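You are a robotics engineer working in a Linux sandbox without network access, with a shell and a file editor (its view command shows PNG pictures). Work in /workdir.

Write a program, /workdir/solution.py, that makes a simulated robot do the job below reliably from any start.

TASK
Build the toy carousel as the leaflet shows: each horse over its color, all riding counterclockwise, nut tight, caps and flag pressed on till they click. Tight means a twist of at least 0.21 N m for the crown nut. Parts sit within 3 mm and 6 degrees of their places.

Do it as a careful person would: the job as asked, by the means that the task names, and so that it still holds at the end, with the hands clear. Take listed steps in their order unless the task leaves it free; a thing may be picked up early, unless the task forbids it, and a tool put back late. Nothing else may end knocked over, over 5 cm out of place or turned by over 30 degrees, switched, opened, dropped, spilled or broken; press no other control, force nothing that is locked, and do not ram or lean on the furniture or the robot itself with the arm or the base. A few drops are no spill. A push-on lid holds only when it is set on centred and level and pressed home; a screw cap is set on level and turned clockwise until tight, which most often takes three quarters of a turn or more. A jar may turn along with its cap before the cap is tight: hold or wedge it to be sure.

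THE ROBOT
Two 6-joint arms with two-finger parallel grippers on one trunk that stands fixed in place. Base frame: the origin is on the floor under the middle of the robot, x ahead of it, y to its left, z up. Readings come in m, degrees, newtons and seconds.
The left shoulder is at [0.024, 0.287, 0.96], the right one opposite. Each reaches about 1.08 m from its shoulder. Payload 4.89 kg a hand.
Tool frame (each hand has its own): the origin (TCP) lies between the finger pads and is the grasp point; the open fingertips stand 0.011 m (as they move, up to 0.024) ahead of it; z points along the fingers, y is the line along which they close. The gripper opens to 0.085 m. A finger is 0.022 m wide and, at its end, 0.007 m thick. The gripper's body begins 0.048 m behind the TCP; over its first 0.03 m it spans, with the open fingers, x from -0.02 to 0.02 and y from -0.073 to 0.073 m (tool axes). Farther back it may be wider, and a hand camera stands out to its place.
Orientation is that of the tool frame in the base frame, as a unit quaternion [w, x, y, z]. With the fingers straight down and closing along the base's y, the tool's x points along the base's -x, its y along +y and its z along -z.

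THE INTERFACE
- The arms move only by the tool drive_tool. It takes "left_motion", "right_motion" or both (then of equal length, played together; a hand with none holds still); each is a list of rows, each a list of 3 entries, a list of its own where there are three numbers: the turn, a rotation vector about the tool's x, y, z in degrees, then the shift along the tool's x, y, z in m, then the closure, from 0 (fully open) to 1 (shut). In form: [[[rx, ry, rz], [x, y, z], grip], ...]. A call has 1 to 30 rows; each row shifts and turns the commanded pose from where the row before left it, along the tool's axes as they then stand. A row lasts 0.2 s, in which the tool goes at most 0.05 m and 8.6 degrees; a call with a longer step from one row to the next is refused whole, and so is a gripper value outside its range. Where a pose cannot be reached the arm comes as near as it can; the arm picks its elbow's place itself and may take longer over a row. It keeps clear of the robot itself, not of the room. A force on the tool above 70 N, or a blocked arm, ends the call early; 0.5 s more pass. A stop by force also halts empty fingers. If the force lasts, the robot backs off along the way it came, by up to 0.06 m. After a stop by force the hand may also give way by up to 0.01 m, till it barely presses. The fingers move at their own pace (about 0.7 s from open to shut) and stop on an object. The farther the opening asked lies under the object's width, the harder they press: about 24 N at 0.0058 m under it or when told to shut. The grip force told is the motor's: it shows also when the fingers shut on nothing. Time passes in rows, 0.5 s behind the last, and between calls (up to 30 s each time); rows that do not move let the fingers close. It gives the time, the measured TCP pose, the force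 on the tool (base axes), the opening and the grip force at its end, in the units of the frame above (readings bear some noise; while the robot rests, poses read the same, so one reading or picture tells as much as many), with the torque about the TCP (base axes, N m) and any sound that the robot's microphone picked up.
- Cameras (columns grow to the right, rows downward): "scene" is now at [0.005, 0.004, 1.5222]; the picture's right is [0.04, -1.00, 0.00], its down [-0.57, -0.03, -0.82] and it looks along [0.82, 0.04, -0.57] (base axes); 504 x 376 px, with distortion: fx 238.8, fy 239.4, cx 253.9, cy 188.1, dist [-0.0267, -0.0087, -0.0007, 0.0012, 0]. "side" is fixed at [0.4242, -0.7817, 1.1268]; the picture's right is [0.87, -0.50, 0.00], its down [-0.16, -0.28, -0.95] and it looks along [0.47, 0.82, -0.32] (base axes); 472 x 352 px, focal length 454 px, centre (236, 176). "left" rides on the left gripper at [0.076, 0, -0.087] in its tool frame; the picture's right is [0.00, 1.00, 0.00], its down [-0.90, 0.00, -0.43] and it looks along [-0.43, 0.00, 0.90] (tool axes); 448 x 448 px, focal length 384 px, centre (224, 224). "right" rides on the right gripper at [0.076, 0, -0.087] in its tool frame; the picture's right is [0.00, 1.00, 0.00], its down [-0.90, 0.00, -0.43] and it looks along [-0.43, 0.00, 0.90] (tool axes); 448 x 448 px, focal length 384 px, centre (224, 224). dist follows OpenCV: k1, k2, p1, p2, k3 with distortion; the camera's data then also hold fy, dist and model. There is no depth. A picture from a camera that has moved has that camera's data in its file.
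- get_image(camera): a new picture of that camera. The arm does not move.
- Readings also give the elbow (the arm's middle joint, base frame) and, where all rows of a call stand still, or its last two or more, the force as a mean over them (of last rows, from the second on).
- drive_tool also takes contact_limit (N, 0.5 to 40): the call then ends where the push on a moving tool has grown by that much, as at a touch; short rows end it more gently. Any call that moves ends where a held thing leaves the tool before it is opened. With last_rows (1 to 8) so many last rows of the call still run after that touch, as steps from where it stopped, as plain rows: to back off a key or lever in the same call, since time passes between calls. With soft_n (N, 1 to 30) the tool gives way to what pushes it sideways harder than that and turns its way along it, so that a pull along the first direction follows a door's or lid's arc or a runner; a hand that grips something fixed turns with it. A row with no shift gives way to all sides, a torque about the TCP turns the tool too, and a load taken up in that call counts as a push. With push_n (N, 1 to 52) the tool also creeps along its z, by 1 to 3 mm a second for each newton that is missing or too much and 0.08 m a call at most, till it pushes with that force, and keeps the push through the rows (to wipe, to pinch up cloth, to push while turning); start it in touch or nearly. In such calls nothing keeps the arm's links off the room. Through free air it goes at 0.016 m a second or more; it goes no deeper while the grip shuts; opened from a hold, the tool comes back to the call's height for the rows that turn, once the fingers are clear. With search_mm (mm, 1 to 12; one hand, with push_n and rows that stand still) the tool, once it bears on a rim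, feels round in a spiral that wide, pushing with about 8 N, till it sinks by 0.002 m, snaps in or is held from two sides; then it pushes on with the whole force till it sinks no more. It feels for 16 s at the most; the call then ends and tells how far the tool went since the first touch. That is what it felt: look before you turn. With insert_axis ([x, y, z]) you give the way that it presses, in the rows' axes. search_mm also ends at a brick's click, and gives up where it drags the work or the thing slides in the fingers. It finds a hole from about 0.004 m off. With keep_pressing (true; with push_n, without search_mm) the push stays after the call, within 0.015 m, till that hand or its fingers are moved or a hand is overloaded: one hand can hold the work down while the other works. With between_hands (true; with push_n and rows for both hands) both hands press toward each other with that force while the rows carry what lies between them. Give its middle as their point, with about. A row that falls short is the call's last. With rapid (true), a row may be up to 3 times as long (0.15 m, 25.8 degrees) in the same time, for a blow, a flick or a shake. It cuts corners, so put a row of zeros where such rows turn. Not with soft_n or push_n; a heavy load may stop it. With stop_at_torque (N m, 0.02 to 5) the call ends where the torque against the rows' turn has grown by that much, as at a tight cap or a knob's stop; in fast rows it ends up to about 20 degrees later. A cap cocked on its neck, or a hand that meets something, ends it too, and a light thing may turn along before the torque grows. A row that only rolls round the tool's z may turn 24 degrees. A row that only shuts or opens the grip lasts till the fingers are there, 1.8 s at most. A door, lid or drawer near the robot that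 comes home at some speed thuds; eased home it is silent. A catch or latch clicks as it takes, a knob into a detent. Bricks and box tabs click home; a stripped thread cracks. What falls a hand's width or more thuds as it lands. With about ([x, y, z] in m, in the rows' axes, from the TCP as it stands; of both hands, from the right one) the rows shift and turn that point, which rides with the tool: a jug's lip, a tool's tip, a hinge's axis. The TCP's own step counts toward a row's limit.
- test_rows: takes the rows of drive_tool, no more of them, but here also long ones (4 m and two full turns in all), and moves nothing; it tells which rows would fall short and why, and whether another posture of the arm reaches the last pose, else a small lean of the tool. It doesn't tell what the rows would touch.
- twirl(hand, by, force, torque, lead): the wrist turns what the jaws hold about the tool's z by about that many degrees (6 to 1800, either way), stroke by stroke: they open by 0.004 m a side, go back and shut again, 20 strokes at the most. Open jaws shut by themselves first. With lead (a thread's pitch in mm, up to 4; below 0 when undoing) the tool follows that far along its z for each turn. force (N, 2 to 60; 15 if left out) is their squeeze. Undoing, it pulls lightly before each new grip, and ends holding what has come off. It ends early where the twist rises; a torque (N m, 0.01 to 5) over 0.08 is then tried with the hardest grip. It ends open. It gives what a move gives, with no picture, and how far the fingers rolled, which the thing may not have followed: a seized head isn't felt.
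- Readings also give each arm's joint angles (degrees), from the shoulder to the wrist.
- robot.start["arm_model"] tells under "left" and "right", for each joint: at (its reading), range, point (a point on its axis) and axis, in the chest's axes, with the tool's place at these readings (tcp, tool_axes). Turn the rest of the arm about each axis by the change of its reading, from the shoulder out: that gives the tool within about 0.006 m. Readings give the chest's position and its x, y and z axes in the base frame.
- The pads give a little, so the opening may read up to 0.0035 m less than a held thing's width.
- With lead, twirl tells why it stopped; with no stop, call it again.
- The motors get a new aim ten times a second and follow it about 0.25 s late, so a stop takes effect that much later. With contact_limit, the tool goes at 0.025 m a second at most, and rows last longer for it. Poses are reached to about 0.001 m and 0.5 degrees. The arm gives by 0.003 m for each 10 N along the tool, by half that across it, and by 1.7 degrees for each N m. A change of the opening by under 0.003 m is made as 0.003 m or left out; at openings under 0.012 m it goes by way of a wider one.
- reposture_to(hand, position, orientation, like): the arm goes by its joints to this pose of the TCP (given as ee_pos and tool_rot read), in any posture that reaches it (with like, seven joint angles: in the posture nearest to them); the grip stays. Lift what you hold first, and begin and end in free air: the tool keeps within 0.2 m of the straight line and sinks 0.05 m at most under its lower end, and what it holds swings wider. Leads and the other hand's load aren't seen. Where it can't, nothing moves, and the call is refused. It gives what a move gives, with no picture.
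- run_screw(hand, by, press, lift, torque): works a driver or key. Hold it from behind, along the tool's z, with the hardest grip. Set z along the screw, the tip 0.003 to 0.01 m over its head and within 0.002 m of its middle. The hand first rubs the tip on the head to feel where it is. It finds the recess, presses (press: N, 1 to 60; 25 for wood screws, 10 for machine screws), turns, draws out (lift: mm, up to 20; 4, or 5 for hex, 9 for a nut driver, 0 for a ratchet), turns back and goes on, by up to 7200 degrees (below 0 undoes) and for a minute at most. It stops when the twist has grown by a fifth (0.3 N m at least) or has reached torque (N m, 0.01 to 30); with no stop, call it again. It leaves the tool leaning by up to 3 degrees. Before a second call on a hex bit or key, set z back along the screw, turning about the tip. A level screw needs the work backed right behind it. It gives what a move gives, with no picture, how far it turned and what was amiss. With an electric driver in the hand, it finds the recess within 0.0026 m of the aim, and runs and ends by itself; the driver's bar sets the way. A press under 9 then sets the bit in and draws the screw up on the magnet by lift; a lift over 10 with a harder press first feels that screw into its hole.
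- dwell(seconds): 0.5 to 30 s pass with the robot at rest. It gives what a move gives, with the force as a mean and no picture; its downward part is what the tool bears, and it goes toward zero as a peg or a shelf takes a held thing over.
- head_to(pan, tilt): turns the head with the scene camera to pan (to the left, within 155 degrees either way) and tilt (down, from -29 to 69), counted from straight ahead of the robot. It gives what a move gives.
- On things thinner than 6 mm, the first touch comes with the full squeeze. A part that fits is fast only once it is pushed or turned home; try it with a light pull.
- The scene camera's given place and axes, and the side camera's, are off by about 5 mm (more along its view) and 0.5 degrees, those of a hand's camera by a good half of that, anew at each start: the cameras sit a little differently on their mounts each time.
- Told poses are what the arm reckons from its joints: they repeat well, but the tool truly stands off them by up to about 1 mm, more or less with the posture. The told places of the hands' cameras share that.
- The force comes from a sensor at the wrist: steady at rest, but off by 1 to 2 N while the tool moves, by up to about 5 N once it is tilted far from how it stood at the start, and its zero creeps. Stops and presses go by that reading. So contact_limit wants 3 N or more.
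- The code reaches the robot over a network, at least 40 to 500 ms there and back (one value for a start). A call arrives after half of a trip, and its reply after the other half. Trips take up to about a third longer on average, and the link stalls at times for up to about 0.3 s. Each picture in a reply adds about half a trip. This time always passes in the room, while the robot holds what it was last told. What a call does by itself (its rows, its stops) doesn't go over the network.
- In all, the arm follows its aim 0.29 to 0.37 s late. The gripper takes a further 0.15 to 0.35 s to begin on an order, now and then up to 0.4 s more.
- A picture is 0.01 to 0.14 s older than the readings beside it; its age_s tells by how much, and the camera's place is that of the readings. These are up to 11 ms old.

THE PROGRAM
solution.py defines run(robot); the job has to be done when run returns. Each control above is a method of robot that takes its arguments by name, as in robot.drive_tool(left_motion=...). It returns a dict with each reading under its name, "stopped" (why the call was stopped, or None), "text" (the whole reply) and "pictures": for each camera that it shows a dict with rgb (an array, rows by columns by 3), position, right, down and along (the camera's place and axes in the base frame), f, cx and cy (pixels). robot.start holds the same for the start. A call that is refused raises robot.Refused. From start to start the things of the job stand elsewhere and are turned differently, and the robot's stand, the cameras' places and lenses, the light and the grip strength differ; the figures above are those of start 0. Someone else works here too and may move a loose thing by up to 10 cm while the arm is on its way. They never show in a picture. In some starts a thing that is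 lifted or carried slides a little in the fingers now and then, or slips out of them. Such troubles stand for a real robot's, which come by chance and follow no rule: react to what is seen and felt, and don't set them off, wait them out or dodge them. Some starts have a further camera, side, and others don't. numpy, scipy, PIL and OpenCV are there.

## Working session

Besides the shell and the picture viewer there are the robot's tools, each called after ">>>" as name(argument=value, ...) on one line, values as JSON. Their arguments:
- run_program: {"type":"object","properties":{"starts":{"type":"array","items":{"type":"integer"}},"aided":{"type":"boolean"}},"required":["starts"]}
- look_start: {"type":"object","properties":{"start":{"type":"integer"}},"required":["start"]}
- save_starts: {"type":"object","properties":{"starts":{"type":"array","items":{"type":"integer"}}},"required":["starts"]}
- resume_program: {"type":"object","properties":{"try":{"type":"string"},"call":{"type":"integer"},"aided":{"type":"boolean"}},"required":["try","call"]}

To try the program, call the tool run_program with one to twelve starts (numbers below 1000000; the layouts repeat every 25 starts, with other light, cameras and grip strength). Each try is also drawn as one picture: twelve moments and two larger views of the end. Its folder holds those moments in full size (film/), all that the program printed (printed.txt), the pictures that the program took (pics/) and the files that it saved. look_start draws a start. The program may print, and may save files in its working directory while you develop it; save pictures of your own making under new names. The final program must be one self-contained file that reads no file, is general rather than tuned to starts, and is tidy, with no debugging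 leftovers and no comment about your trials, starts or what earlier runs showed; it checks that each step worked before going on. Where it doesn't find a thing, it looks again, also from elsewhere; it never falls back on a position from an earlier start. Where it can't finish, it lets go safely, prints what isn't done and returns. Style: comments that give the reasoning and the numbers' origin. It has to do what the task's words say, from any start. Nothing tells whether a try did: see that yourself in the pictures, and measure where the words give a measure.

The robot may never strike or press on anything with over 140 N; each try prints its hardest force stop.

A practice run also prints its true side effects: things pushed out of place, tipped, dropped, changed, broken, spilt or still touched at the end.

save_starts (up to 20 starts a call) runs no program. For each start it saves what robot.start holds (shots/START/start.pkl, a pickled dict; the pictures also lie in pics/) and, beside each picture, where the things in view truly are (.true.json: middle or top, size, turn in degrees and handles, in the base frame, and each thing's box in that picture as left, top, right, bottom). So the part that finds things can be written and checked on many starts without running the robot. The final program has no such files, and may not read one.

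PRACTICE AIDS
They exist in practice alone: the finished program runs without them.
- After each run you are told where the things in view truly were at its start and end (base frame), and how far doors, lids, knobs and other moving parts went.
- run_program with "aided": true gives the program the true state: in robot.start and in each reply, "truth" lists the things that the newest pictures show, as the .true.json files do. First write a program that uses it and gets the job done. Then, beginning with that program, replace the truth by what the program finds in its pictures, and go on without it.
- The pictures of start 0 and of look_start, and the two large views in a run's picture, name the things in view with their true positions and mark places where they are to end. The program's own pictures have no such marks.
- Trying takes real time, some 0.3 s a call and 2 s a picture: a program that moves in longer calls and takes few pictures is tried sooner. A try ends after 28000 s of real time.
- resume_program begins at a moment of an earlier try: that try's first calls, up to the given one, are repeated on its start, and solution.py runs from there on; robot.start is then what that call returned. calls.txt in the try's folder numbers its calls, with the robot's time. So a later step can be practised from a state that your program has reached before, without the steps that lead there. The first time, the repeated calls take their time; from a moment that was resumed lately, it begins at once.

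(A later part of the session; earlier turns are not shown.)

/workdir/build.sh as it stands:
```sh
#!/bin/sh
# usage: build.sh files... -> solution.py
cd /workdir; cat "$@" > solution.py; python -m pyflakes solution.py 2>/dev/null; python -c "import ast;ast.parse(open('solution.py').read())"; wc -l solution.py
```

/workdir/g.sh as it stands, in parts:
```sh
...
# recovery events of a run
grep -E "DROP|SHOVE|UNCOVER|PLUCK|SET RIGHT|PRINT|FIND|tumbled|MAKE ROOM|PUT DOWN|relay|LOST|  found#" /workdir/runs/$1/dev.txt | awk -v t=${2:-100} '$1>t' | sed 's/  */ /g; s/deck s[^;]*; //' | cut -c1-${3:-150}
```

>>> run_program(starts=[110,111,112,113,114,115,116,117,118,119,120,121], aided=true)

```text
start 110: the program ran to its end; ended at 1119 s after 456 calls; force stops 0; side effects: none; picture: runs/030_start110/film.png
truly, at the start (base frame, m): carousel deck middle [0.814, 0.02, 0.843], turned -93.0 degrees; center column middle [0.688, 0.228, 0.792], turned -151.0 degrees; horse pole middle [0.92, -0.158, 0.799], turned -156.0 degrees; carousel horse middle [0.771, -0.201, 0.772], turned -111.0 degrees; horse pole middle [0.939, -0.202, 0.799], turned -156.0 degrees; carousel horse middle [0.84, -0.156, 0.772], turned -86.0 degrees; horse pole middle [0.959, -0.246, 0.799], turned -156.0 degrees; carousel horse middle [0.758, -0.305, 0.772], turned 83.0 degrees; horse pole middle [0.978, -0.289, 0.799], turned -156.0 degrees; carousel horse middle [0.717, -0.438, 0.772], turned -82.0 degrees; horse pole middle [0.998, -0.333, 0.799], turned -156.0 degrees; carousel horse middle [0.84, -0.249, 0.772], turned 88.0 degrees; striped canopy middle [0.848, 0.314, 0.768], turned -95.0 degrees; pole cap middle [0.631, -0.117, 0.748], turned -46.0 degrees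; pole cap middle [0.72, -0.371, 0.748], turned 134.0 degrees; pole cap middle [0.948, -0.444, 0.748], turned -59.0 degrees
truly, at the end (base frame, m): carousel deck middle [0.812, 0.02, 0.843], turned -94.0 degrees; center column middle [0.812, 0.02, 0.822], turned -161.0 degrees; carousel horse middle [0.741, 0.024, 0.816], turned -93.0 degrees; horse pole middle [0.868, -0.025, 0.804], turned -151.0 degrees; carousel horse middle [0.786, -0.046, 0.816], turned -21.0 degrees; carousel horse middle [0.868, -0.025, 0.816], turned 50.0 degrees; horse pole middle [0.786, -0.046, 0.804], turned -142.0 degrees; carousel horse middle [0.873, 0.06, 0.816], turned 122.0 degrees; horse pole middle [0.74, 0.025, 0.804], turned -123.0 degrees; carousel horse middle [0.792, 0.089, 0.817], turned -165.0 degrees; striped canopy middle [0.812, 0.021, 0.892], turned -114.0 degrees; pole cap middle [0.786, -0.046, 0.857], turned 17.0 degrees; crown nut middle [0.812, 0.02, 0.926], turned -57.0 degrees; carousel flag middle [0.812, 0.012, 0.958], turned -93.0 degrees

start 111: the program ran to its end; ended at 1201 s after 483 calls; force stops 0; side effects: none; picture: runs/030_start111/film.png
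truly, at the start (base frame, m): carousel deck middle [0.807, -0.024, 0.843], turned -92.0 degrees; center column middle [0.631, 0.182, 0.792], turned -152.0 degrees; horse pole middle [0.994, -0.201, 0.799], turned 165.0 degrees; carousel horse middle [0.746, -0.236, 0.772], turned -88.0 degrees; horse pole middle [0.981, -0.247, 0.799], turned 165.0 degrees; carousel horse middle [0.87, -0.208, 0.772], turned -57.0 degrees; horse pole middle [0.968, -0.293, 0.799], turned 165.0 degrees; carousel horse middle [0.651, -0.307, 0.772], turned 81.0 degrees; horse pole middle [0.956, -0.34, 0.799], turned 165.0 degrees; carousel horse middle [0.746, -0.364, 0.772], turned -101.0 degrees; horse pole middle [0.943, -0.386, 0.799], turned 165.0 degrees; carousel horse middle [0.848, -0.335, 0.772], turned 52.0 degrees; striped canopy middle [0.819, 0.229, 0.768], turned -74.0 degrees; pole cap middle [0.65, -0.378, 0.748], turned -1.0 degrees; pole cap middle [0.998, -0.046, 0.748], turned -118.0 degrees; pole cap middle [0.646, -0.433, 0.748], turned 0.0 degrees
truly, at the end (base frame, m): carousel deck middle [0.806, -0.023, 0.843], turned -92.0 degrees; carousel horse middle [0.735, -0.021, 0.816], turned -92.0 degrees; carousel horse middle [0.782, -0.09, 0.816], turned -20.0 degrees; carousel horse middle [0.785, 0.046, 0.816], turned -164.0 degrees; striped canopy middle [0.806, -0.023, 0.892], turned -117.0 degrees; crown nut middle [0.806, -0.023, 0.926], turned -24.0 degrees; carousel flag middle [0.805, -0.031, 0.958], turned -92.0 degrees

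start 112: the program ran to its end; ended at 1237 s after 490 calls; force stops 0; side effects: none; picture: runs/030_start112/film.png
truly, at the start (base frame, m): carousel deck middle [0.871, -0.097, 0.843], turned 178.0 degrees; center column middle [0.69, -0.099, 0.792], turned -116.0 degrees; horse pole middle [0.945, -0.249, 0.799], turned -170.0 degrees; carousel horse middle [0.813, -0.355, 0.772], turned -110.0 degrees; horse pole middle [0.953, -0.296, 0.799], turned -170.0 degrees; carousel horse middle [0.885, -0.265, 0.772], turned -81.0 degrees; horse pole middle [0.962, -0.343, 0.799], turned -170.0 degrees; carousel horse middle [0.754, -0.432, 0.772], turned 106.0 degrees; horse pole middle [0.97, -0.39, 0.799], turned -170.0 degrees; carousel horse middle [0.842, -0.488, 0.772], turned -74.0 degrees; horse pole middle [0.978, -0.438, 0.799], turned -170.0 degrees; carousel horse middle [0.896, -0.425, 0.772], turned 92.0 degrees; striped canopy middle [0.912, 0.176, 0.768], turned 13.0 degrees; pole cap middle [0.751, -0.317, 0.748], turned -89.0 degrees; pole cap middle [1.09, -0.162, 0.748], turned -78.0 degrees; pole cap middle [0.761, -0.517, 0.748], turned 93.0 degrees
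truly, at the end (base frame, m): carousel deck middle [0.87, -0.097, 0.843], turned 178.0 degrees; center column middle [0.87, -0.098, 0.822], turned -110.0 degrees; carousel horse middle [0.873, -0.025, 0.816], turned 178.0 degrees; carousel horse middle [0.803, -0.073, 0.816], turned -110.0 degrees; horse pole middle [0.873, -0.025, 0.804], turned -134.0 degrees; carousel horse middle [0.826, -0.154, 0.816], turned -38.0 degrees; horse pole middle [0.826, -0.154, 0.804], turned -145.0 degrees; carousel horse middle [0.913, -0.154, 0.816], turned 34.0 degrees; horse pole middle [0.802, -0.073, 0.804], turned -139.0 degrees; striped canopy middle [0.871, -0.097, 0.892], turned -24.0 degrees; pole cap middle [0.802, -0.073, 0.857], turned -178.0 degrees; crown nut middle [0.87, -0.097, 0.926], turned -141.0 degrees; carousel flag middle [0.862, -0.097, 0.958], turned 178.0 degrees
Trouble: the cap is not where it was

start 113: the program ran to its end; ended at 1184 s after 492 calls; force stops 0; side effects: none; picture: runs/030_start113/film.png
truly, at the start (base frame, m): carousel deck middle [0.866, -0.039, 0.843], turned -79.0 degrees; center column middle [0.626, 0.004, 0.792], turned -152.0 degrees; horse pole middle [0.926, -0.264, 0.799], turned 176.0 degrees; carousel horse middle [0.634, -0.239, 0.772], turned -123.0 degrees; horse pole middle [0.923, -0.312, 0.799], turned 176.0 degrees; carousel horse middle [0.721, -0.276, 0.772], turned -59.0 degrees; horse pole middle [0.92, -0.36, 0.799], turned 176.0 degrees; carousel horse middle [0.777, -0.431, 0.772], turned 113.0 degrees; horse pole middle [0.917, -0.408, 0.799], turned 176.0 degrees; carousel horse middle [0.843, -0.468, 0.772], turned -74.0 degrees; horse pole middle [0.914, -0.456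, 0.799], turned 176.0 degrees; carousel horse middle [0.777, -0.3, 0.772], turned 95.0 degrees; striped canopy middle [0.847, 0.267, 0.768], turned -177.0 degrees; pole cap middle [0.687, -0.134, 0.748], turned -128.0 degrees; pole cap middle [0.858, -0.403, 0.748], turned 47.0 degrees; pole cap middle [0.617, -0.387, 0.748], turned -62.0 degrees
truly, at the end (base frame, m): carousel deck middle [0.848, -0.04, 0.843], turned -79.0 degrees; center column middle [0.848, -0.04, 0.822], turned -161.0 degrees; carousel horse middle [0.779, -0.054, 0.816], turned -79.0 degrees; carousel horse middle [0.84, -0.112, 0.816], turned -7.0 degrees; horse pole middle [0.84, -0.111, 0.804], turned -157.0 degrees; carousel horse middle [0.914, -0.07, 0.816], turned 66.0 degrees; horse pole middle [0.778, -0.054, 0.804], turned -150.0 degrees; carousel horse middle [0.814, 0.022, 0.816], turned -151.0 degrees; striped canopy middle [0.848, -0.04, 0.892], turned 144.0 degrees; crown nut middle [0.848, -0.04, 0.926], turned 73.0 degrees; carousel flag middle [0.85, -0.048, 0.958], turned -80.0 degrees

start 114: the program ran to its end; ended at 1232 s after 479 calls; force stops 0; side effects: none; picture: runs/030_start114/film.png
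truly, at the start (base frame, m): carousel deck middle [0.84, 0.098, 0.843], turned 103.0 degrees; center column middle [0.636, 0.165, 0.792], turned 167.0 degrees; horse pole middle [0.899, -0.086, 0.799], turned -153.0 degrees; carousel horse middle [0.707, -0.093, 0.772], turned -123.0 degrees; horse pole middle [0.92, -0.129, 0.799], turned -153.0 degrees; carousel horse middle [0.818, -0.092, 0.772], turned -54.0 degrees; horse pole middle [0.942, -0.172, 0.799], turned -153.0 degrees; carousel horse middle [0.652, -0.27, 0.772], turned 55.0 degrees; horse pole middle [0.963, -0.214, 0.799], turned -153.0 degrees; carousel horse middle [0.734, -0.249, 0.772], turned -116.0 degrees; horse pole middle [0.985, -0.257, 0.799], turned -153.0 degrees; carousel horse middle [0.828, -0.182, 0.772], turned 76.0 degrees; striped canopy middle [0.855, 0.456, 0.768], turned 102.0 degrees; pole cap middle [0.615, -0.043, 0.748], turned -159.0 degrees; pole cap middle [0.635, -0.338, 0.748], turned 116.0 degrees; pole cap middle [0.834, -0.304, 0.748], turned -168.0 degrees
truly, at the end (base frame, m): carousel deck middle [0.84, 0.098, 0.843], turned 103.0 degrees; center column middle [0.839, 0.099, 0.822], turned 149.0 degrees; horse pole middle [0.91, 0.115, 0.804], turned 173.0 degrees; carousel horse middle [0.909, 0.116, 0.817], turned 103.0 degrees; horse pole middle [0.877, 0.036, 0.804], turned -114.0 degrees; carousel horse middle [0.846, 0.17, 0.816], turned 174.0 degrees; horse pole middle [0.846, 0.17, 0.804], turned -166.0 degrees; carousel horse middle [0.773, 0.127, 0.816], turned -114.0 degrees; horse pole middle [0.793, 0.044, 0.804], turned -111.0 degrees; carousel horse middle [0.793, 0.043, 0.816], turned -41.0 degrees; carousel horse middle [0.878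, 0.037, 0.816], turned 30.0 degrees; striped canopy middle [0.839, 0.098, 0.892], turned 73.0 degrees; pole cap middle [0.793, 0.044, 0.857], turned -68.0 degrees; crown nut middle [0.84, 0.098, 0.926], turned 48.0 degrees; carousel flag middle [0.838, 0.106, 0.958], turned 103.0 degrees
Trouble: the cap slipped out of the fingers

start 115: the program ran to its end; ended at 1123 s after 487 calls; force stops 0; side effects: none; picture: runs/030_start115/film.png
truly, at the start (base frame, m): carousel deck middle [0.859, -0.056, 0.843], turned 80.0 degrees; center column middle [0.639, 0.121, 0.792], turned 146.0 degrees; horse pole middle [1.012, -0.275, 0.799], turned 148.0 degrees; carousel horse middle [0.633, -0.205, 0.772], turned -121.0 degrees; horse pole middle [0.987, -0.316, 0.799], turned 148.0 degrees; carousel horse middle [0.752, -0.289, 0.772], turned -106.0 degrees; horse pole middle [0.962, -0.357, 0.799], turned 148.0 degrees; carousel horse middle [0.691, -0.41, 0.772], turned 91.0 degrees; horse pole middle [0.937, -0.398, 0.799], turned 148.0 degrees; carousel horse middle [0.744, -0.399, 0.772], turned -91.0 degrees; horse pole middle [0.911, -0.438, 0.799], turned 148.0 degrees; carousel horse middle [0.841, -0.272, 0.772], turned 98.0 degrees; striped canopy middle [0.845, 0.271, 0.768], turned -97.0 degrees; pole cap middle [0.646, 0.029, 0.748], turned -84.0 degrees; pole cap middle [0.646, -0.275, 0.748], turned -66.0 degrees; pole cap middle [0.646, -0.408, 0.748], turned 32.0 degrees
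truly, at the end (base frame, m): carousel deck middle [0.859, -0.056, 0.843], turned 80.0 degrees; center column middle [0.858, -0.055, 0.822], turned 123.0 degrees; horse pole middle [0.795, -0.088, 0.804], turned 157.0 degrees; carousel horse middle [0.892, 0.009, 0.816], turned 151.0 degrees; horse pole middle [0.87, -0.127, 0.804], turned 177.0 degrees; carousel horse middle [0.808, -0.004, 0.816], turned -135.0 degrees; carousel horse middle [0.795, -0.088, 0.816], turned -63.0 degrees; carousel horse middle [0.87, -0.127, 0.816], turned 6.0 degrees; striped canopy middle [0.858, -0.056, 0.892], turned -125.0 degrees; pole cap middle [0.795, -0.088, 0.857], turned -113.0 degrees; carousel flag middle [0.86, -0.048, 0.958], turned 80.0 degrees
Trouble: the fingers missed the cap

start 116: the program ran to its end; ended at 1244 s after 502 calls; force stops 0; side effects: none; picture: runs/030_start116/film.png
truly, at the start (base frame, m): carousel deck middle [0.793, 0.064, 0.843], turned 1.0 degrees; center column middle [0.754, 0.468, 0.792], turned 122.0 degrees; horse pole middle [0.893, -0.182, 0.799], turned -174.0 degrees; carousel horse middle [0.623, -0.094, 0.772], turned -105.0 degrees; horse pole middle [0.898, -0.23, 0.799], turned -174.0 degrees; carousel horse middle [0.754, -0.098, 0.772], turned -88.0 degrees; horse pole middle [0.903, -0.277, 0.799], turned -174.0 degrees; carousel horse middle [0.786, -0.228, 0.772], turned 94.0 degrees; horse pole middle [0.907, -0.325, 0.799], turned -174.0 degrees; carousel horse middle [0.804, -0.365, 0.772], turned -98.0 degrees; horse pole middle [0.912, -0.373, 0.799], turned -174.0 degrees; carousel horse middle [0.72, -0.229, 0.772], turned 65.0 degrees; striped canopy middle [0.849, 0.311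, 0.768], turned -95.0 degrees; pole cap middle [0.726, -0.308, 0.748], turned -35.0 degrees; pole cap middle [0.664, -0.149, 0.748], turned 0.0 degrees; pole cap middle [0.928, -0.026, 0.748], turned 107.0 degrees
truly, at the end (base frame, m): carousel deck middle [0.793, 0.064, 0.843], turned 1.0 degrees; center column middle [0.792, 0.065, 0.822], turned 80.0 degrees; carousel horse middle [0.794, -0.008, 0.816], turned 1.0 degrees; horse pole middle [0.834, 0.124, 0.804], turned -156.0 degrees; carousel horse middle [0.862, 0.043, 0.816], turned 73.0 degrees; carousel horse middle [0.834, 0.124, 0.816], turned 145.0 degrees; horse pole middle [0.749, 0.122, 0.804], turned -173.0 degrees; carousel horse middle [0.749, 0.122, 0.816], turned -143.0 degrees; carousel horse middle [0.726, 0.041, 0.816], turned -71.0 degrees; striped canopy middle [0.793, 0.065, 0.892], turned -110.0 degrees; crown nut middle [0.793, 0.064, 0.926], turned 65.0 degrees; carousel flag middle [0.801, 0.064, 0.958], turned -1.0 degrees

start 117: the program ran to its end; ended at 1228 s after 485 calls; force stops 0; side effects: none; picture: runs/030_start117/film.png
truly, at the start (base frame, m): carousel deck middle [0.783, -0.066, 0.843], turned 96.0 degrees; center column middle [0.642, 0.371, 0.792], turned -81.0 degrees; horse pole middle [1.064, -0.25, 0.799], turned 143.0 degrees; carousel horse middle [0.713, -0.242, 0.772], turned -81.0 degrees; horse pole middle [1.035, -0.289, 0.799], turned 143.0 degrees; carousel horse middle [0.762, -0.269, 0.772], turned -71.0 degrees; horse pole middle [1.006, -0.327, 0.799], turned 143.0 degrees; carousel horse middle [0.707, -0.415, 0.772], turned 108.0 degrees; horse pole middle [0.977, -0.365, 0.799], turned 143.0 degrees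; carousel horse middle [0.77, -0.365, 0.772], turned -114.0 degrees; horse pole middle [0.948, -0.404, 0.799], turned 143.0 degrees; carousel horse middle [0.848, -0.262, 0.772], turned 66.0 degrees; striped canopy middle [0.811, 0.202, 0.768], turned -80.0 degrees; pole cap middle [0.616, -0.164, 0.748], turned 10.0 degrees; pole cap middle [0.886, -0.327, 0.748], turned 155.0 degrees; pole cap middle [0.812, -0.477, 0.748], turned 174.0 degrees
truly, at the end (base frame, m): carousel deck middle [0.779, -0.066, 0.843], turned 95.0 degrees; center column middle [0.779, -0.066, 0.822], turned -134.0 degrees; horse pole middle [0.718, -0.029, 0.804], turned 152.0 degrees; carousel horse middle [0.851, -0.059, 0.816], turned 95.0 degrees; horse pole middle [0.725, -0.113, 0.804], turned 145.0 degrees; carousel horse middle [0.796, 0.004, 0.816], turned 167.0 degrees; carousel horse middle [0.718, -0.029, 0.816], turned -121.0 degrees; horse pole middle [0.809, -0.132, 0.804], turned 132.0 degrees; carousel horse middle [0.725, -0.113, 0.816], turned -49.0 degrees; carousel horse middle [0.81, -0.131, 0.817], turned 24.0 degrees; striped canopy middle [0.779, -0.066, 0.892], turned -115.0 degrees; carousel flag middle [0.779, -0.057, 0.958], turned 94.0 degrees

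start 118: the program ran to its end; ended at 1286 s after 503 calls; force stops 0; side effects: none; picture: runs/030_start118/film.png
truly, at the start (base frame, m): carousel deck middle [0.825, 0.083, 0.843], turned -80.0 degrees; center column middle [0.642, 0.415, 0.792], turned 156.0 degrees; horse pole middle [0.927, -0.079, 0.799], turned 180.0 degrees; carousel horse middle [0.717, -0.129, 0.772], turned -92.0 degrees; horse pole middle [0.927, -0.127, 0.799], turned 180.0 degrees; carousel horse middle [0.825, -0.094, 0.772], turned -100.0 degrees; horse pole middle [0.927, -0.175, 0.799], turned 180.0 degrees; carousel horse middle [0.638, -0.128, 0.772], turned 126.0 degrees; horse pole middle [0.927, -0.223, 0.799], turned 180.0 degrees; carousel horse middle [0.762, -0.177, 0.772], turned -84.0 degrees; horse pole middle [0.927, -0.271, 0.799], turned 180.0 degrees; carousel horse middle [0.864, -0.231, 0.772], turned 69.0 degrees; striped canopy middle [0.816, 0.428, 0.768], turned 73.0 degrees; pole cap middle [0.868, -0.119, 0.748], turned -164.0 degrees; pole cap middle [0.674, 0.006, 0.748], turned 54.0 degrees; pole cap middle [0.733, -0.291, 0.748], turned 86.0 degrees
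truly, at the end (base frame, m): carousel deck middle [0.825, 0.083, 0.843], turned -80.0 degrees; center column middle [0.825, 0.082, 0.822], turned 151.0 degrees; carousel horse middle [0.755, 0.069, 0.816], turned -81.0 degrees; horse pole middle [0.755, 0.07, 0.804], turned -140.0 degrees; carousel horse middle [0.816, 0.012, 0.816], turned -8.0 degrees; horse pole middle [0.79, 0.146, 0.804], turned -173.0 degrees; carousel horse middle [0.89, 0.052, 0.816], turned 66.0 degrees; horse pole middle [0.816, 0.011, 0.804], turned -158.0 degrees; carousel horse middle [0.876, 0.135, 0.816], turned 136.0 degrees; horse pole middle [0.89, 0.052, 0.804], turned -174.0 degrees; carousel horse middle [0.789, 0.146, 0.817], turned -153.0 degrees; striped canopy middle [0.826, 0.083, 0.892], turned 44.0 degrees; pole cap middle [0.788, 0.145, 0.858], turned -48.0 degrees; crown nut middle [0.825, 0.083, 0.926], turned 21.0 degrees; carousel flag middle [0.827, 0.075, 0.958], turned -81.0 degrees
Trouble: the green horse slipped out of the fingers
Trouble: the flag slipped out of the fingers

start 119: the program ran to its end; ended at 1214 s after 480 calls; force stops 0; side effects: none; picture: runs/030_start119/film.png
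truly, at the start (base frame, m): carousel deck middle [0.817, 0.051, 0.843], turned -95.0 degrees; center column middle [0.693, 0.243, 0.792], turned -106.0 degrees; horse pole middle [0.915, -0.18, 0.799], turned 178.0 degrees; carousel horse middle [0.713, -0.182, 0.772], turned -75.0 degrees; horse pole middle [0.914, -0.228, 0.799], turned 178.0 degrees; carousel horse middle [0.823, -0.134, 0.772], turned -101.0 degrees; horse pole middle [0.912, -0.276, 0.799], turned 178.0 degrees; carousel horse middle [0.776, -0.293, 0.772], turned 96.0 degrees; horse pole middle [0.91, -0.324, 0.799], turned 178.0 degrees; carousel horse middle [0.829, -0.382, 0.772], turned -113.0 degrees; horse pole middle [0.908, -0.372, 0.799], turned 178.0 degrees; carousel horse middle [0.835, -0.235, 0.772], turned 60.0 degrees; striped canopy middle [0.859, 0.299, 0.768], turned 174.0 degrees; pole cap middle [0.634, -0.333, 0.748], turned 161.0 degrees; pole cap middle [0.677, 0.015, 0.748], turned -167.0 degrees; pole cap middle [0.726, -0.119, 0.748], turned 86.0 degrees
truly, at the end (base frame, m): carousel deck middle [0.816, 0.052, 0.843], turned -95.0 degrees; center column middle [0.815, 0.052, 0.822], turned -121.0 degrees; horse pole middle [0.744, 0.058, 0.804], turned -165.0 degrees; carousel horse middle [0.744, 0.058, 0.816], turned -95.0 degrees; horse pole middle [0.788, -0.015, 0.804], turned -163.0 degrees; carousel horse middle [0.788, -0.014, 0.816], turned -23.0 degrees; carousel horse middle [0.871, 0.004, 0.816], turned 49.0 degrees; carousel horse middle [0.799, 0.122, 0.816], turned -167.0 degrees; striped canopy middle [0.815, 0.052, 0.892], turned 159.0 degrees; crown nut middle [0.816, 0.052, 0.926], turned -20.0 degrees; carousel flag middle [0.815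, 0.043, 0.958], turned -96.0 degrees

start 120: the program ran to its end; ended at 1468 s after 505 calls; force stops 0; side effects: none; picture: runs/030_start120/film.png
truly, at the start (base frame, m): carousel deck middle [0.849, 0.065, 0.843], turned -108.0 degrees; center column middle [0.66, 0.375, 0.792], turned 107.0 degrees; horse pole middle [0.903, -0.137, 0.799], turned -172.0 degrees; carousel horse middle [0.624, -0.081, 0.772], turned -90.0 degrees; horse pole middle [0.91, -0.185, 0.799], turned -172.0 degrees; carousel horse middle [0.765, -0.191, 0.772], turned -90.0 degrees; horse pole middle [0.917, -0.232, 0.799], turned -172.0 degrees; carousel horse middle [0.674, -0.226, 0.772], turned 109.0 degrees; horse pole middle [0.924, -0.28, 0.799], turned -172.0 degrees; carousel horse middle [0.844, -0.389, 0.772], turned -96.0 degrees; horse pole middle [0.931, -0.327, 0.799], turned -172.0 degrees; carousel horse middle [0.744, -0.283, 0.772], turned 93.0 degrees; striped canopy middle [0.86, 0.345, 0.768], turned -165.0 degrees; pole cap middle [0.639, -0.402, 0.748], turned -64.0 degrees; pole cap middle [0.784, -0.348, 0.748], turned 161.0 degrees; pole cap middle [0.675, 0.057, 0.748], turned 68.0 degrees
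truly, at the end (base frame, m): carousel deck middle [0.849, 0.065, 0.843], turned -108.0 degrees; center column middle [0.849, 0.066, 0.822], turned 74.0 degrees; carousel horse middle [0.78, 0.086, 0.816], turned -108.0 degrees; horse pole middle [0.892, 0.007, 0.804], turned -123.0 degrees; carousel horse middle [0.807, 0.006, 0.816], turned -33.0 degrees; horse pole middle [0.849, 0.137, 0.804], turned -119.0 degrees; carousel horse middle [0.892, 0.008, 0.816], turned 37.0 degrees; horse pole middle [0.807, 0.006, 0.804], turned -149.0 degrees; carousel horse middle [0.918, 0.088, 0.816], turned 108.0 degrees; horse pole middle [0.781, 0.087, 0.804], turned -147.0 degrees; carousel horse middle [0.849, 0.137, 0.816], turned -179.0 degrees; striped canopy middle [0.85, 0.065, 0.892], turned 179.0 degrees; crown nut middle [0.849, 0.065, 0.926], turned -16.0 degrees; carousel flag middle [0.847, 0.057, 0.958], turned -108.0 degrees
Trouble: the fingers missed the cap

start 121: the program ran to its end; ended at 1282 s after 496 calls; force stops 0; side effects: none; picture: runs/030_start121/film.png
truly, at the start (base frame, m): carousel deck middle [0.816, 0.059, 0.843], turned -91.0 degrees; center column middle [0.638, 0.256, 0.792], turned -21.0 degrees; horse pole middle [0.925, -0.144, 0.799], turned 176.0 degrees; carousel horse middle [0.748, -0.204, 0.772], turned -93.0 degrees; horse pole middle [0.922, -0.192, 0.799], turned 176.0 degrees; carousel horse middle [0.768, -0.109, 0.772], turned -112.0 degrees; horse pole middle [0.918, -0.24, 0.799], turned 176.0 degrees; carousel horse middle [0.789, -0.346, 0.772], turned 111.0 degrees; horse pole middle [0.915, -0.288, 0.799], turned 176.0 degrees; carousel horse middle [0.835, -0.365, 0.772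], turned -86.0 degrees; horse pole middle [0.912, -0.336, 0.799], turned 176.0 degrees; carousel horse middle [0.854, -0.154, 0.772], turned 97.0 degrees; striped canopy middle [0.848, 0.364, 0.768], turned 84.0 degrees; pole cap middle [0.628, -0.092, 0.748], turned 173.0 degrees; pole cap middle [0.666, 0.021, 0.748], turned -26.0 degrees; pole cap middle [0.643, -0.223, 0.748], turned 103.0 degrees
truly, at the end (base frame, m): carousel deck middle [0.869, 0.098, 0.843], turned -89.0 degrees; center column middle [0.869, 0.097, 0.822], turned -27.0 degrees; horse pole middle [0.927, 0.141, 0.804], turned 170.0 degrees; carousel horse middle [0.748, -0.204, 0.772], turned -93.0 degrees; horse pole middle [0.845, 0.166, 0.804], turned -171.0 degrees; carousel horse middle [0.768, -0.109, 0.772], turned -112.0 degrees; horse pole middle [1.249, 0.037, 0.747], turned 112.0 degrees; carousel horse middle [0.789, -0.346, 0.772], turned 111.0 degrees; horse pole middle [0.848, 0.029, 0.804], turned -147.0 degrees; carousel horse middle [0.835, -0.365, 0.772], turned -86.0 degrees; horse pole middle [0.928, 0.056, 0.804], turned -135.0 degrees; carousel horse middle [0.854, -0.154, 0.772], turned 97.0 degrees; striped canopy middle [0.848, 0.364, 0.768], turned 84.0 degrees; pole cap middle [0.628, -0.092, 0.748], turned 173.0 degrees; pole cap middle [0.666, 0.021, 0.748], turned -26.0 degrees; pole cap middle [0.643, -0.223, 0.748], turned 103.0 degrees
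Trouble: the pole slipped out of the fingers
Trouble: no way was found to bring a pole to its place
Trouble: no way was found to bring a pole to its place
Trouble: no way was found to bring a pole to its place
Trouble: no way was found to bring a pole to its place
Trouble: no way was found to bring a pole to its place
Trouble: no way was found to bring a pole to its place
Trouble: no way was found to bring a pole to its place
Trouble: no way was found to bring a pole to its place
Trouble: no way was found to bring a pole to its place
Trouble: no way was found to bring a pole to its place
Trouble: no way was found to bring a pole to its place
Trouble: no way was found to bring a pole to its place
Giving up: no way was found to bring a pole to its place
Not done: pole (1 of 5).
Not done: horse (5 of 5).
Not done: cap (5 of 5).
Not done: canopy (1 of 1).
Not done: nut (1 of 1).
Not done: flag (1 of 1).
```

```bash
cd /workdir; n=$(grep -n "slipped" runs/030_start121/dev.txt | head -1 | cut -d: -f1); sed -n "$((n-8)),$((n+14))p" runs/030_start121/dev.txt | sed 's/  */ /g; s/deck s[^;]*; //' | cut -c1-220; cd tmp; OMP_NUM_THREADS=1 timeout 400 python chk.py 030 | cut -c1-210
```

```text
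 257.5 look#35 r c120 0.3s deck s1.00 h0.94 n240 d[0.2 0.2 0.1] l0.0 E[ 0.5 -1.4 -1.1] t0 y-0
 263.2 down4 touch h 16.9 xy-entry [0.2 0.9] xy-seat [0.2 0.9] F [ 0.7 -0.1 -0.9]
 266.2 down6 free h 0.0 xy-entry [0.3 0.9] xy-seat [0.3 0.9] F [ 0.4 -0.3 2.5]
 268.9 look#36 r c126 0.3s pole@blue s0.88 h1.00 n106 d[ 0. -0.3 -0.2] l0.2 E[ 0.4 -1.5 -1. ] t0
 268.9 PLAN pole white right cost 2.0 tilt 23/22 0.3s
 274.6 look#37 r c130 0.2s pole s0.98 h1.00 n115 d[-0.4 -1.9 -0. ] l0.9 E[ 0.5 -0.8 -1. ] t0
 280.1 picked w7.9
 283.5 | 134 drive_tool heard: thud / stopped in row 12 (right hand): the held thing left the tool; the commanded pose is now the measured one
 283.5 PRINT Trouble: the pole slipped out of the fingers
 287.4 FIND pole@white
 298.2 look#38 l c140 0.4s cap s1.00 h1.00 n15 d[-4.6 -1.7 2.2] l0.0 E[321.8 -63.2 1.2] t0
 300.9 look#39 l c142 0.3s deck s1.00 h0.97 n321 d[-0.4 -0.7 -0.3] l0.0 E[-0.3 -2.1 0.8] t0 y-0
 304.3 look#40 l c144 0.2s deck s1.00 h0.13 n33 d[-0.4 -0.2 0.1] l0.0 E[-0.7 -2.2 0.8] t0 y-1
 322.4 look#44 l c152 0.1s 
 326.2 look#45 l c154 0.3s deck s1.00 h0.98 n303 d[0.3 1. 0.2] l0.0 E[-0.4 -1.2 1.1] t0 y-0
 337.5 look#46 r c158 0.4s deck s1.00 h0.58 n141 d[ 0.8 0.3 -2.2] l0.0 E[ 0.4 -0.9 -1.2] t0 y-0
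 340.8 look#47 r c160 0.2s 
 344.1 look#48 r c162 0.1s 
 347.9 look#49 r c164 0.4s deck s1.00 h0.40 n138 d[-0.4 -0.5 0.1] l0.0 E[ 0. -1.5 -1.1] t0 y-0
 347.9 found#49 pole@white [1170.2 6. 835.6] lean 152 E[-54.6 -22.6 40.7] t91
 347.9 PLAN pole white right cost 2.0 tilt 23/22 0.3s
 354.9 look#50 r c167 0.2s pole s0.95 h1.00 n115 d[-0.5 -2. -0. ] l0.9 E[-0.2 -1. -1. ] t0
 360.7 picked w7.9
030_start110 BAD cap:4/5 cap flag:0/1 col 0/-1/t0 | pol 2/-0/t2 | hor 2/-1/t2 y1 | cap 4/1/t2 | can 1/0/t0 | nut 0/0/t0 
030_start111 BAD cap:4/5 col 1/-1/t0 | pol 1/-0/t0 | hor 1/-1/t0 y0 | cap 1/-0/t0 | can 0/0/t0 | nut 0/0/t0 | fla 1/0/t0 y0 
030_start112 BAD horse cap:3/5 cap col 1/-1/t0 | pol 2/-0/t2 | hor 3/-1/t2 y0 | cap 5/1/t2 | can 1/0/t0 | nut 0/0/t0 | fla 0/0/t0 y0 ['Trouble: the cap is not where it was']
030_start113 BAD cap:3/5 col 0/-1/t0 | pol 1/-0/t0 | hor 2/-1/t0 y1 | cap 1/-0/t0 | can 0/0/t0 | nut 0/0/t0 | fla 0/0/t0 y-1 
030_start114 BAD cap:4/5 col 1/-1/t0 | pol 1/-0/t1 | hor 2/-1/t1 y-1 | cap 1/-0/t0 | can 1/0/t0 | nut 0/0/t0 | fla 0/0/t0 y0 ['Trouble: the cap slipped out of the fingers']
030_start115 BAD cap:4/5 col 1/-1/t0 | pol 2/-0/t0 | hor 1/-1/t0 y-2 | cap 2/-0/t0 | can 1/0/t0 | nut 0/0/t0 | fla 0/0/t0 y0 ['Trouble: the fingers missed the cap']
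030_start116 BAD cap:4/5 col 1/-1/t0 | pol 1/-0/t1 | hor 1/-1/t1 y0 | cap 1/-0/t0 | can 1/0/t0 | nut 0/0/t0 | fla 0/0/t0 y-2 
030_start117 BAD pole horse cap:3/5 cap col 0/-1/t0 | pol 2/-0/t3 | hor 3/-1/t3 y1 | cap 4/1/t3 | can 0/0/t0 | nut 0/0/t0 | fla 1/0/t0 y-1 
030_start118 BAD cap:4/5 cap col 1/-1/t0 | pol 1/-0/t2 | hor 2/-1/t2 y2 | cap 4/1/t2 | can 1/0/t0 | nut 0/0/t0 | fla 1/0/t0 y-1 ['Trouble: the green horse slipped out of the fingers', 'Trouble: the flag slipped
030_start119 BAD cap:3/5 col 1/-1/t0 | pol 1/-0/t1 | hor 2/-1/t1 y-2 | cap 1/-0/t0 | can 1/0/t0 | nut 0/0/t0 | fla 1/0/t0 y-1 
030_start120 BAD cap:3/5 col 1/-1/t0 | pol 1/-0/t1 | hor 1/-1/t1 y3 | cap 1/-0/t0 | can 1/0/t0 | nut 0/0/t0 | fla 1/0/t0 y0 ['Trouble: the fingers missed the cap']
030_start121 BAD pole:4/5 horse:0/5 cap:0/5 canopy:0/1 nut:0/1 flag:0/1 col 1/-1/t0 | pol 1/-0/t0 ['Trouble: the pole slipped out of the fingers', 'Trouble: no way was found to bring a pole to its place', 'Givi
```

View /workdir/runs/030_start121/film.png

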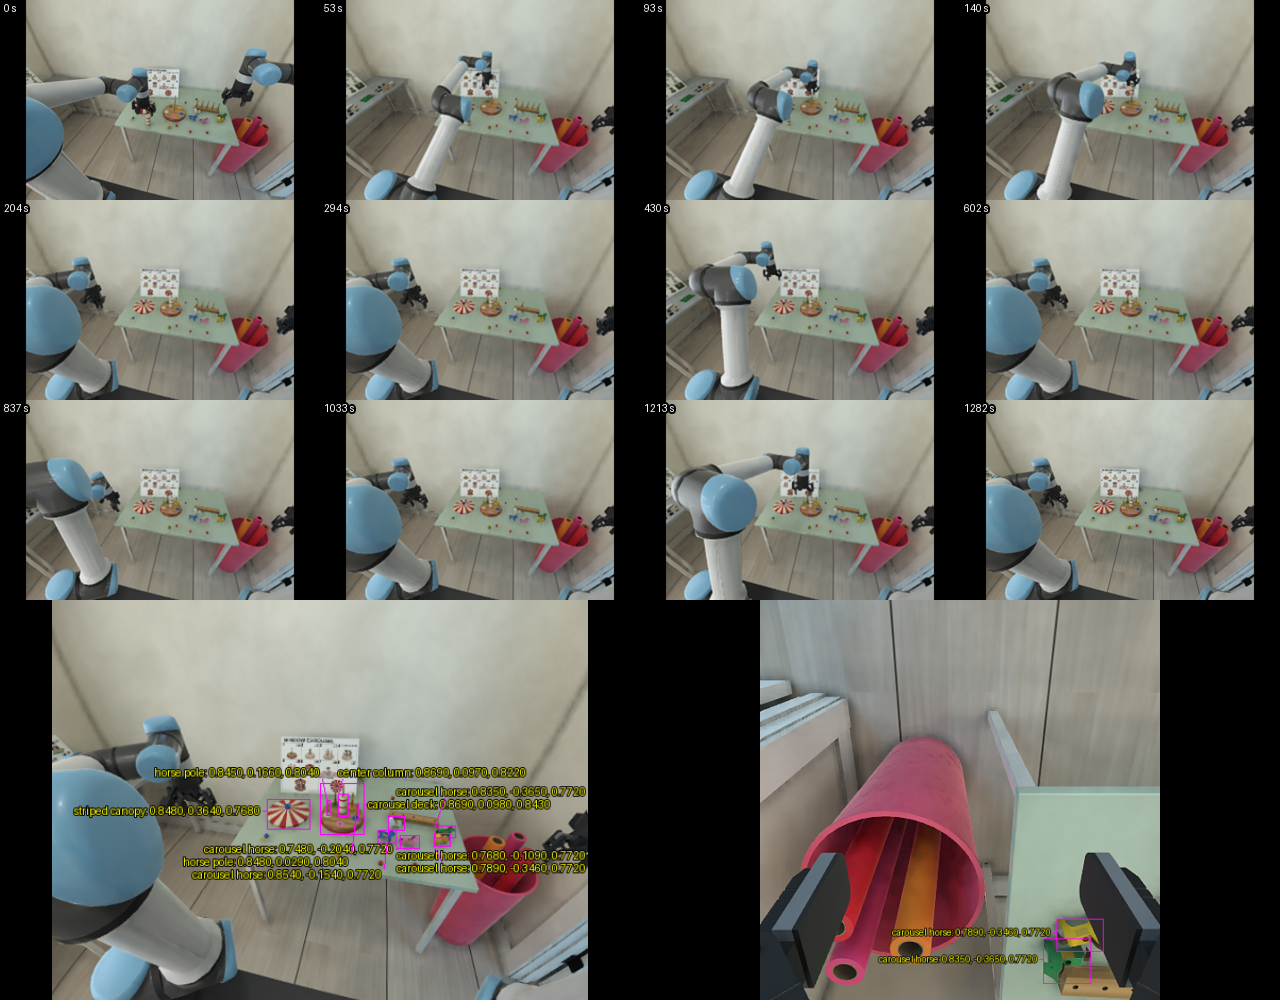

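```bash
cd /workdir; ls; ./build.sh src/[a-y]_*.py; python tmp/lint.py; cmp solution.py final_v3.py; wc -l solution.py src/*.py
```

```text
build.sh
dev
dev.sh
f.sh
final_v1.py
final_v2.py
final_v3.py
g.sh
pics
runs
shots
solution.py
src
src_v0
src_v1
src_v2
src_v3
src_v4
src_v5
src_v6
src_v7
start0
tmp
2401 solution.py
unused def run
unused local edges {'eye'}
  2401 solution.py
   123 src/a_geom.py
   293 src/b_shapes.py
   216 src/c_arm.py
   414 src/d_sight.py
   421 src/e_plan.py
   345 src/f_look.py
   589 src/g_job.py
  4802 total
```

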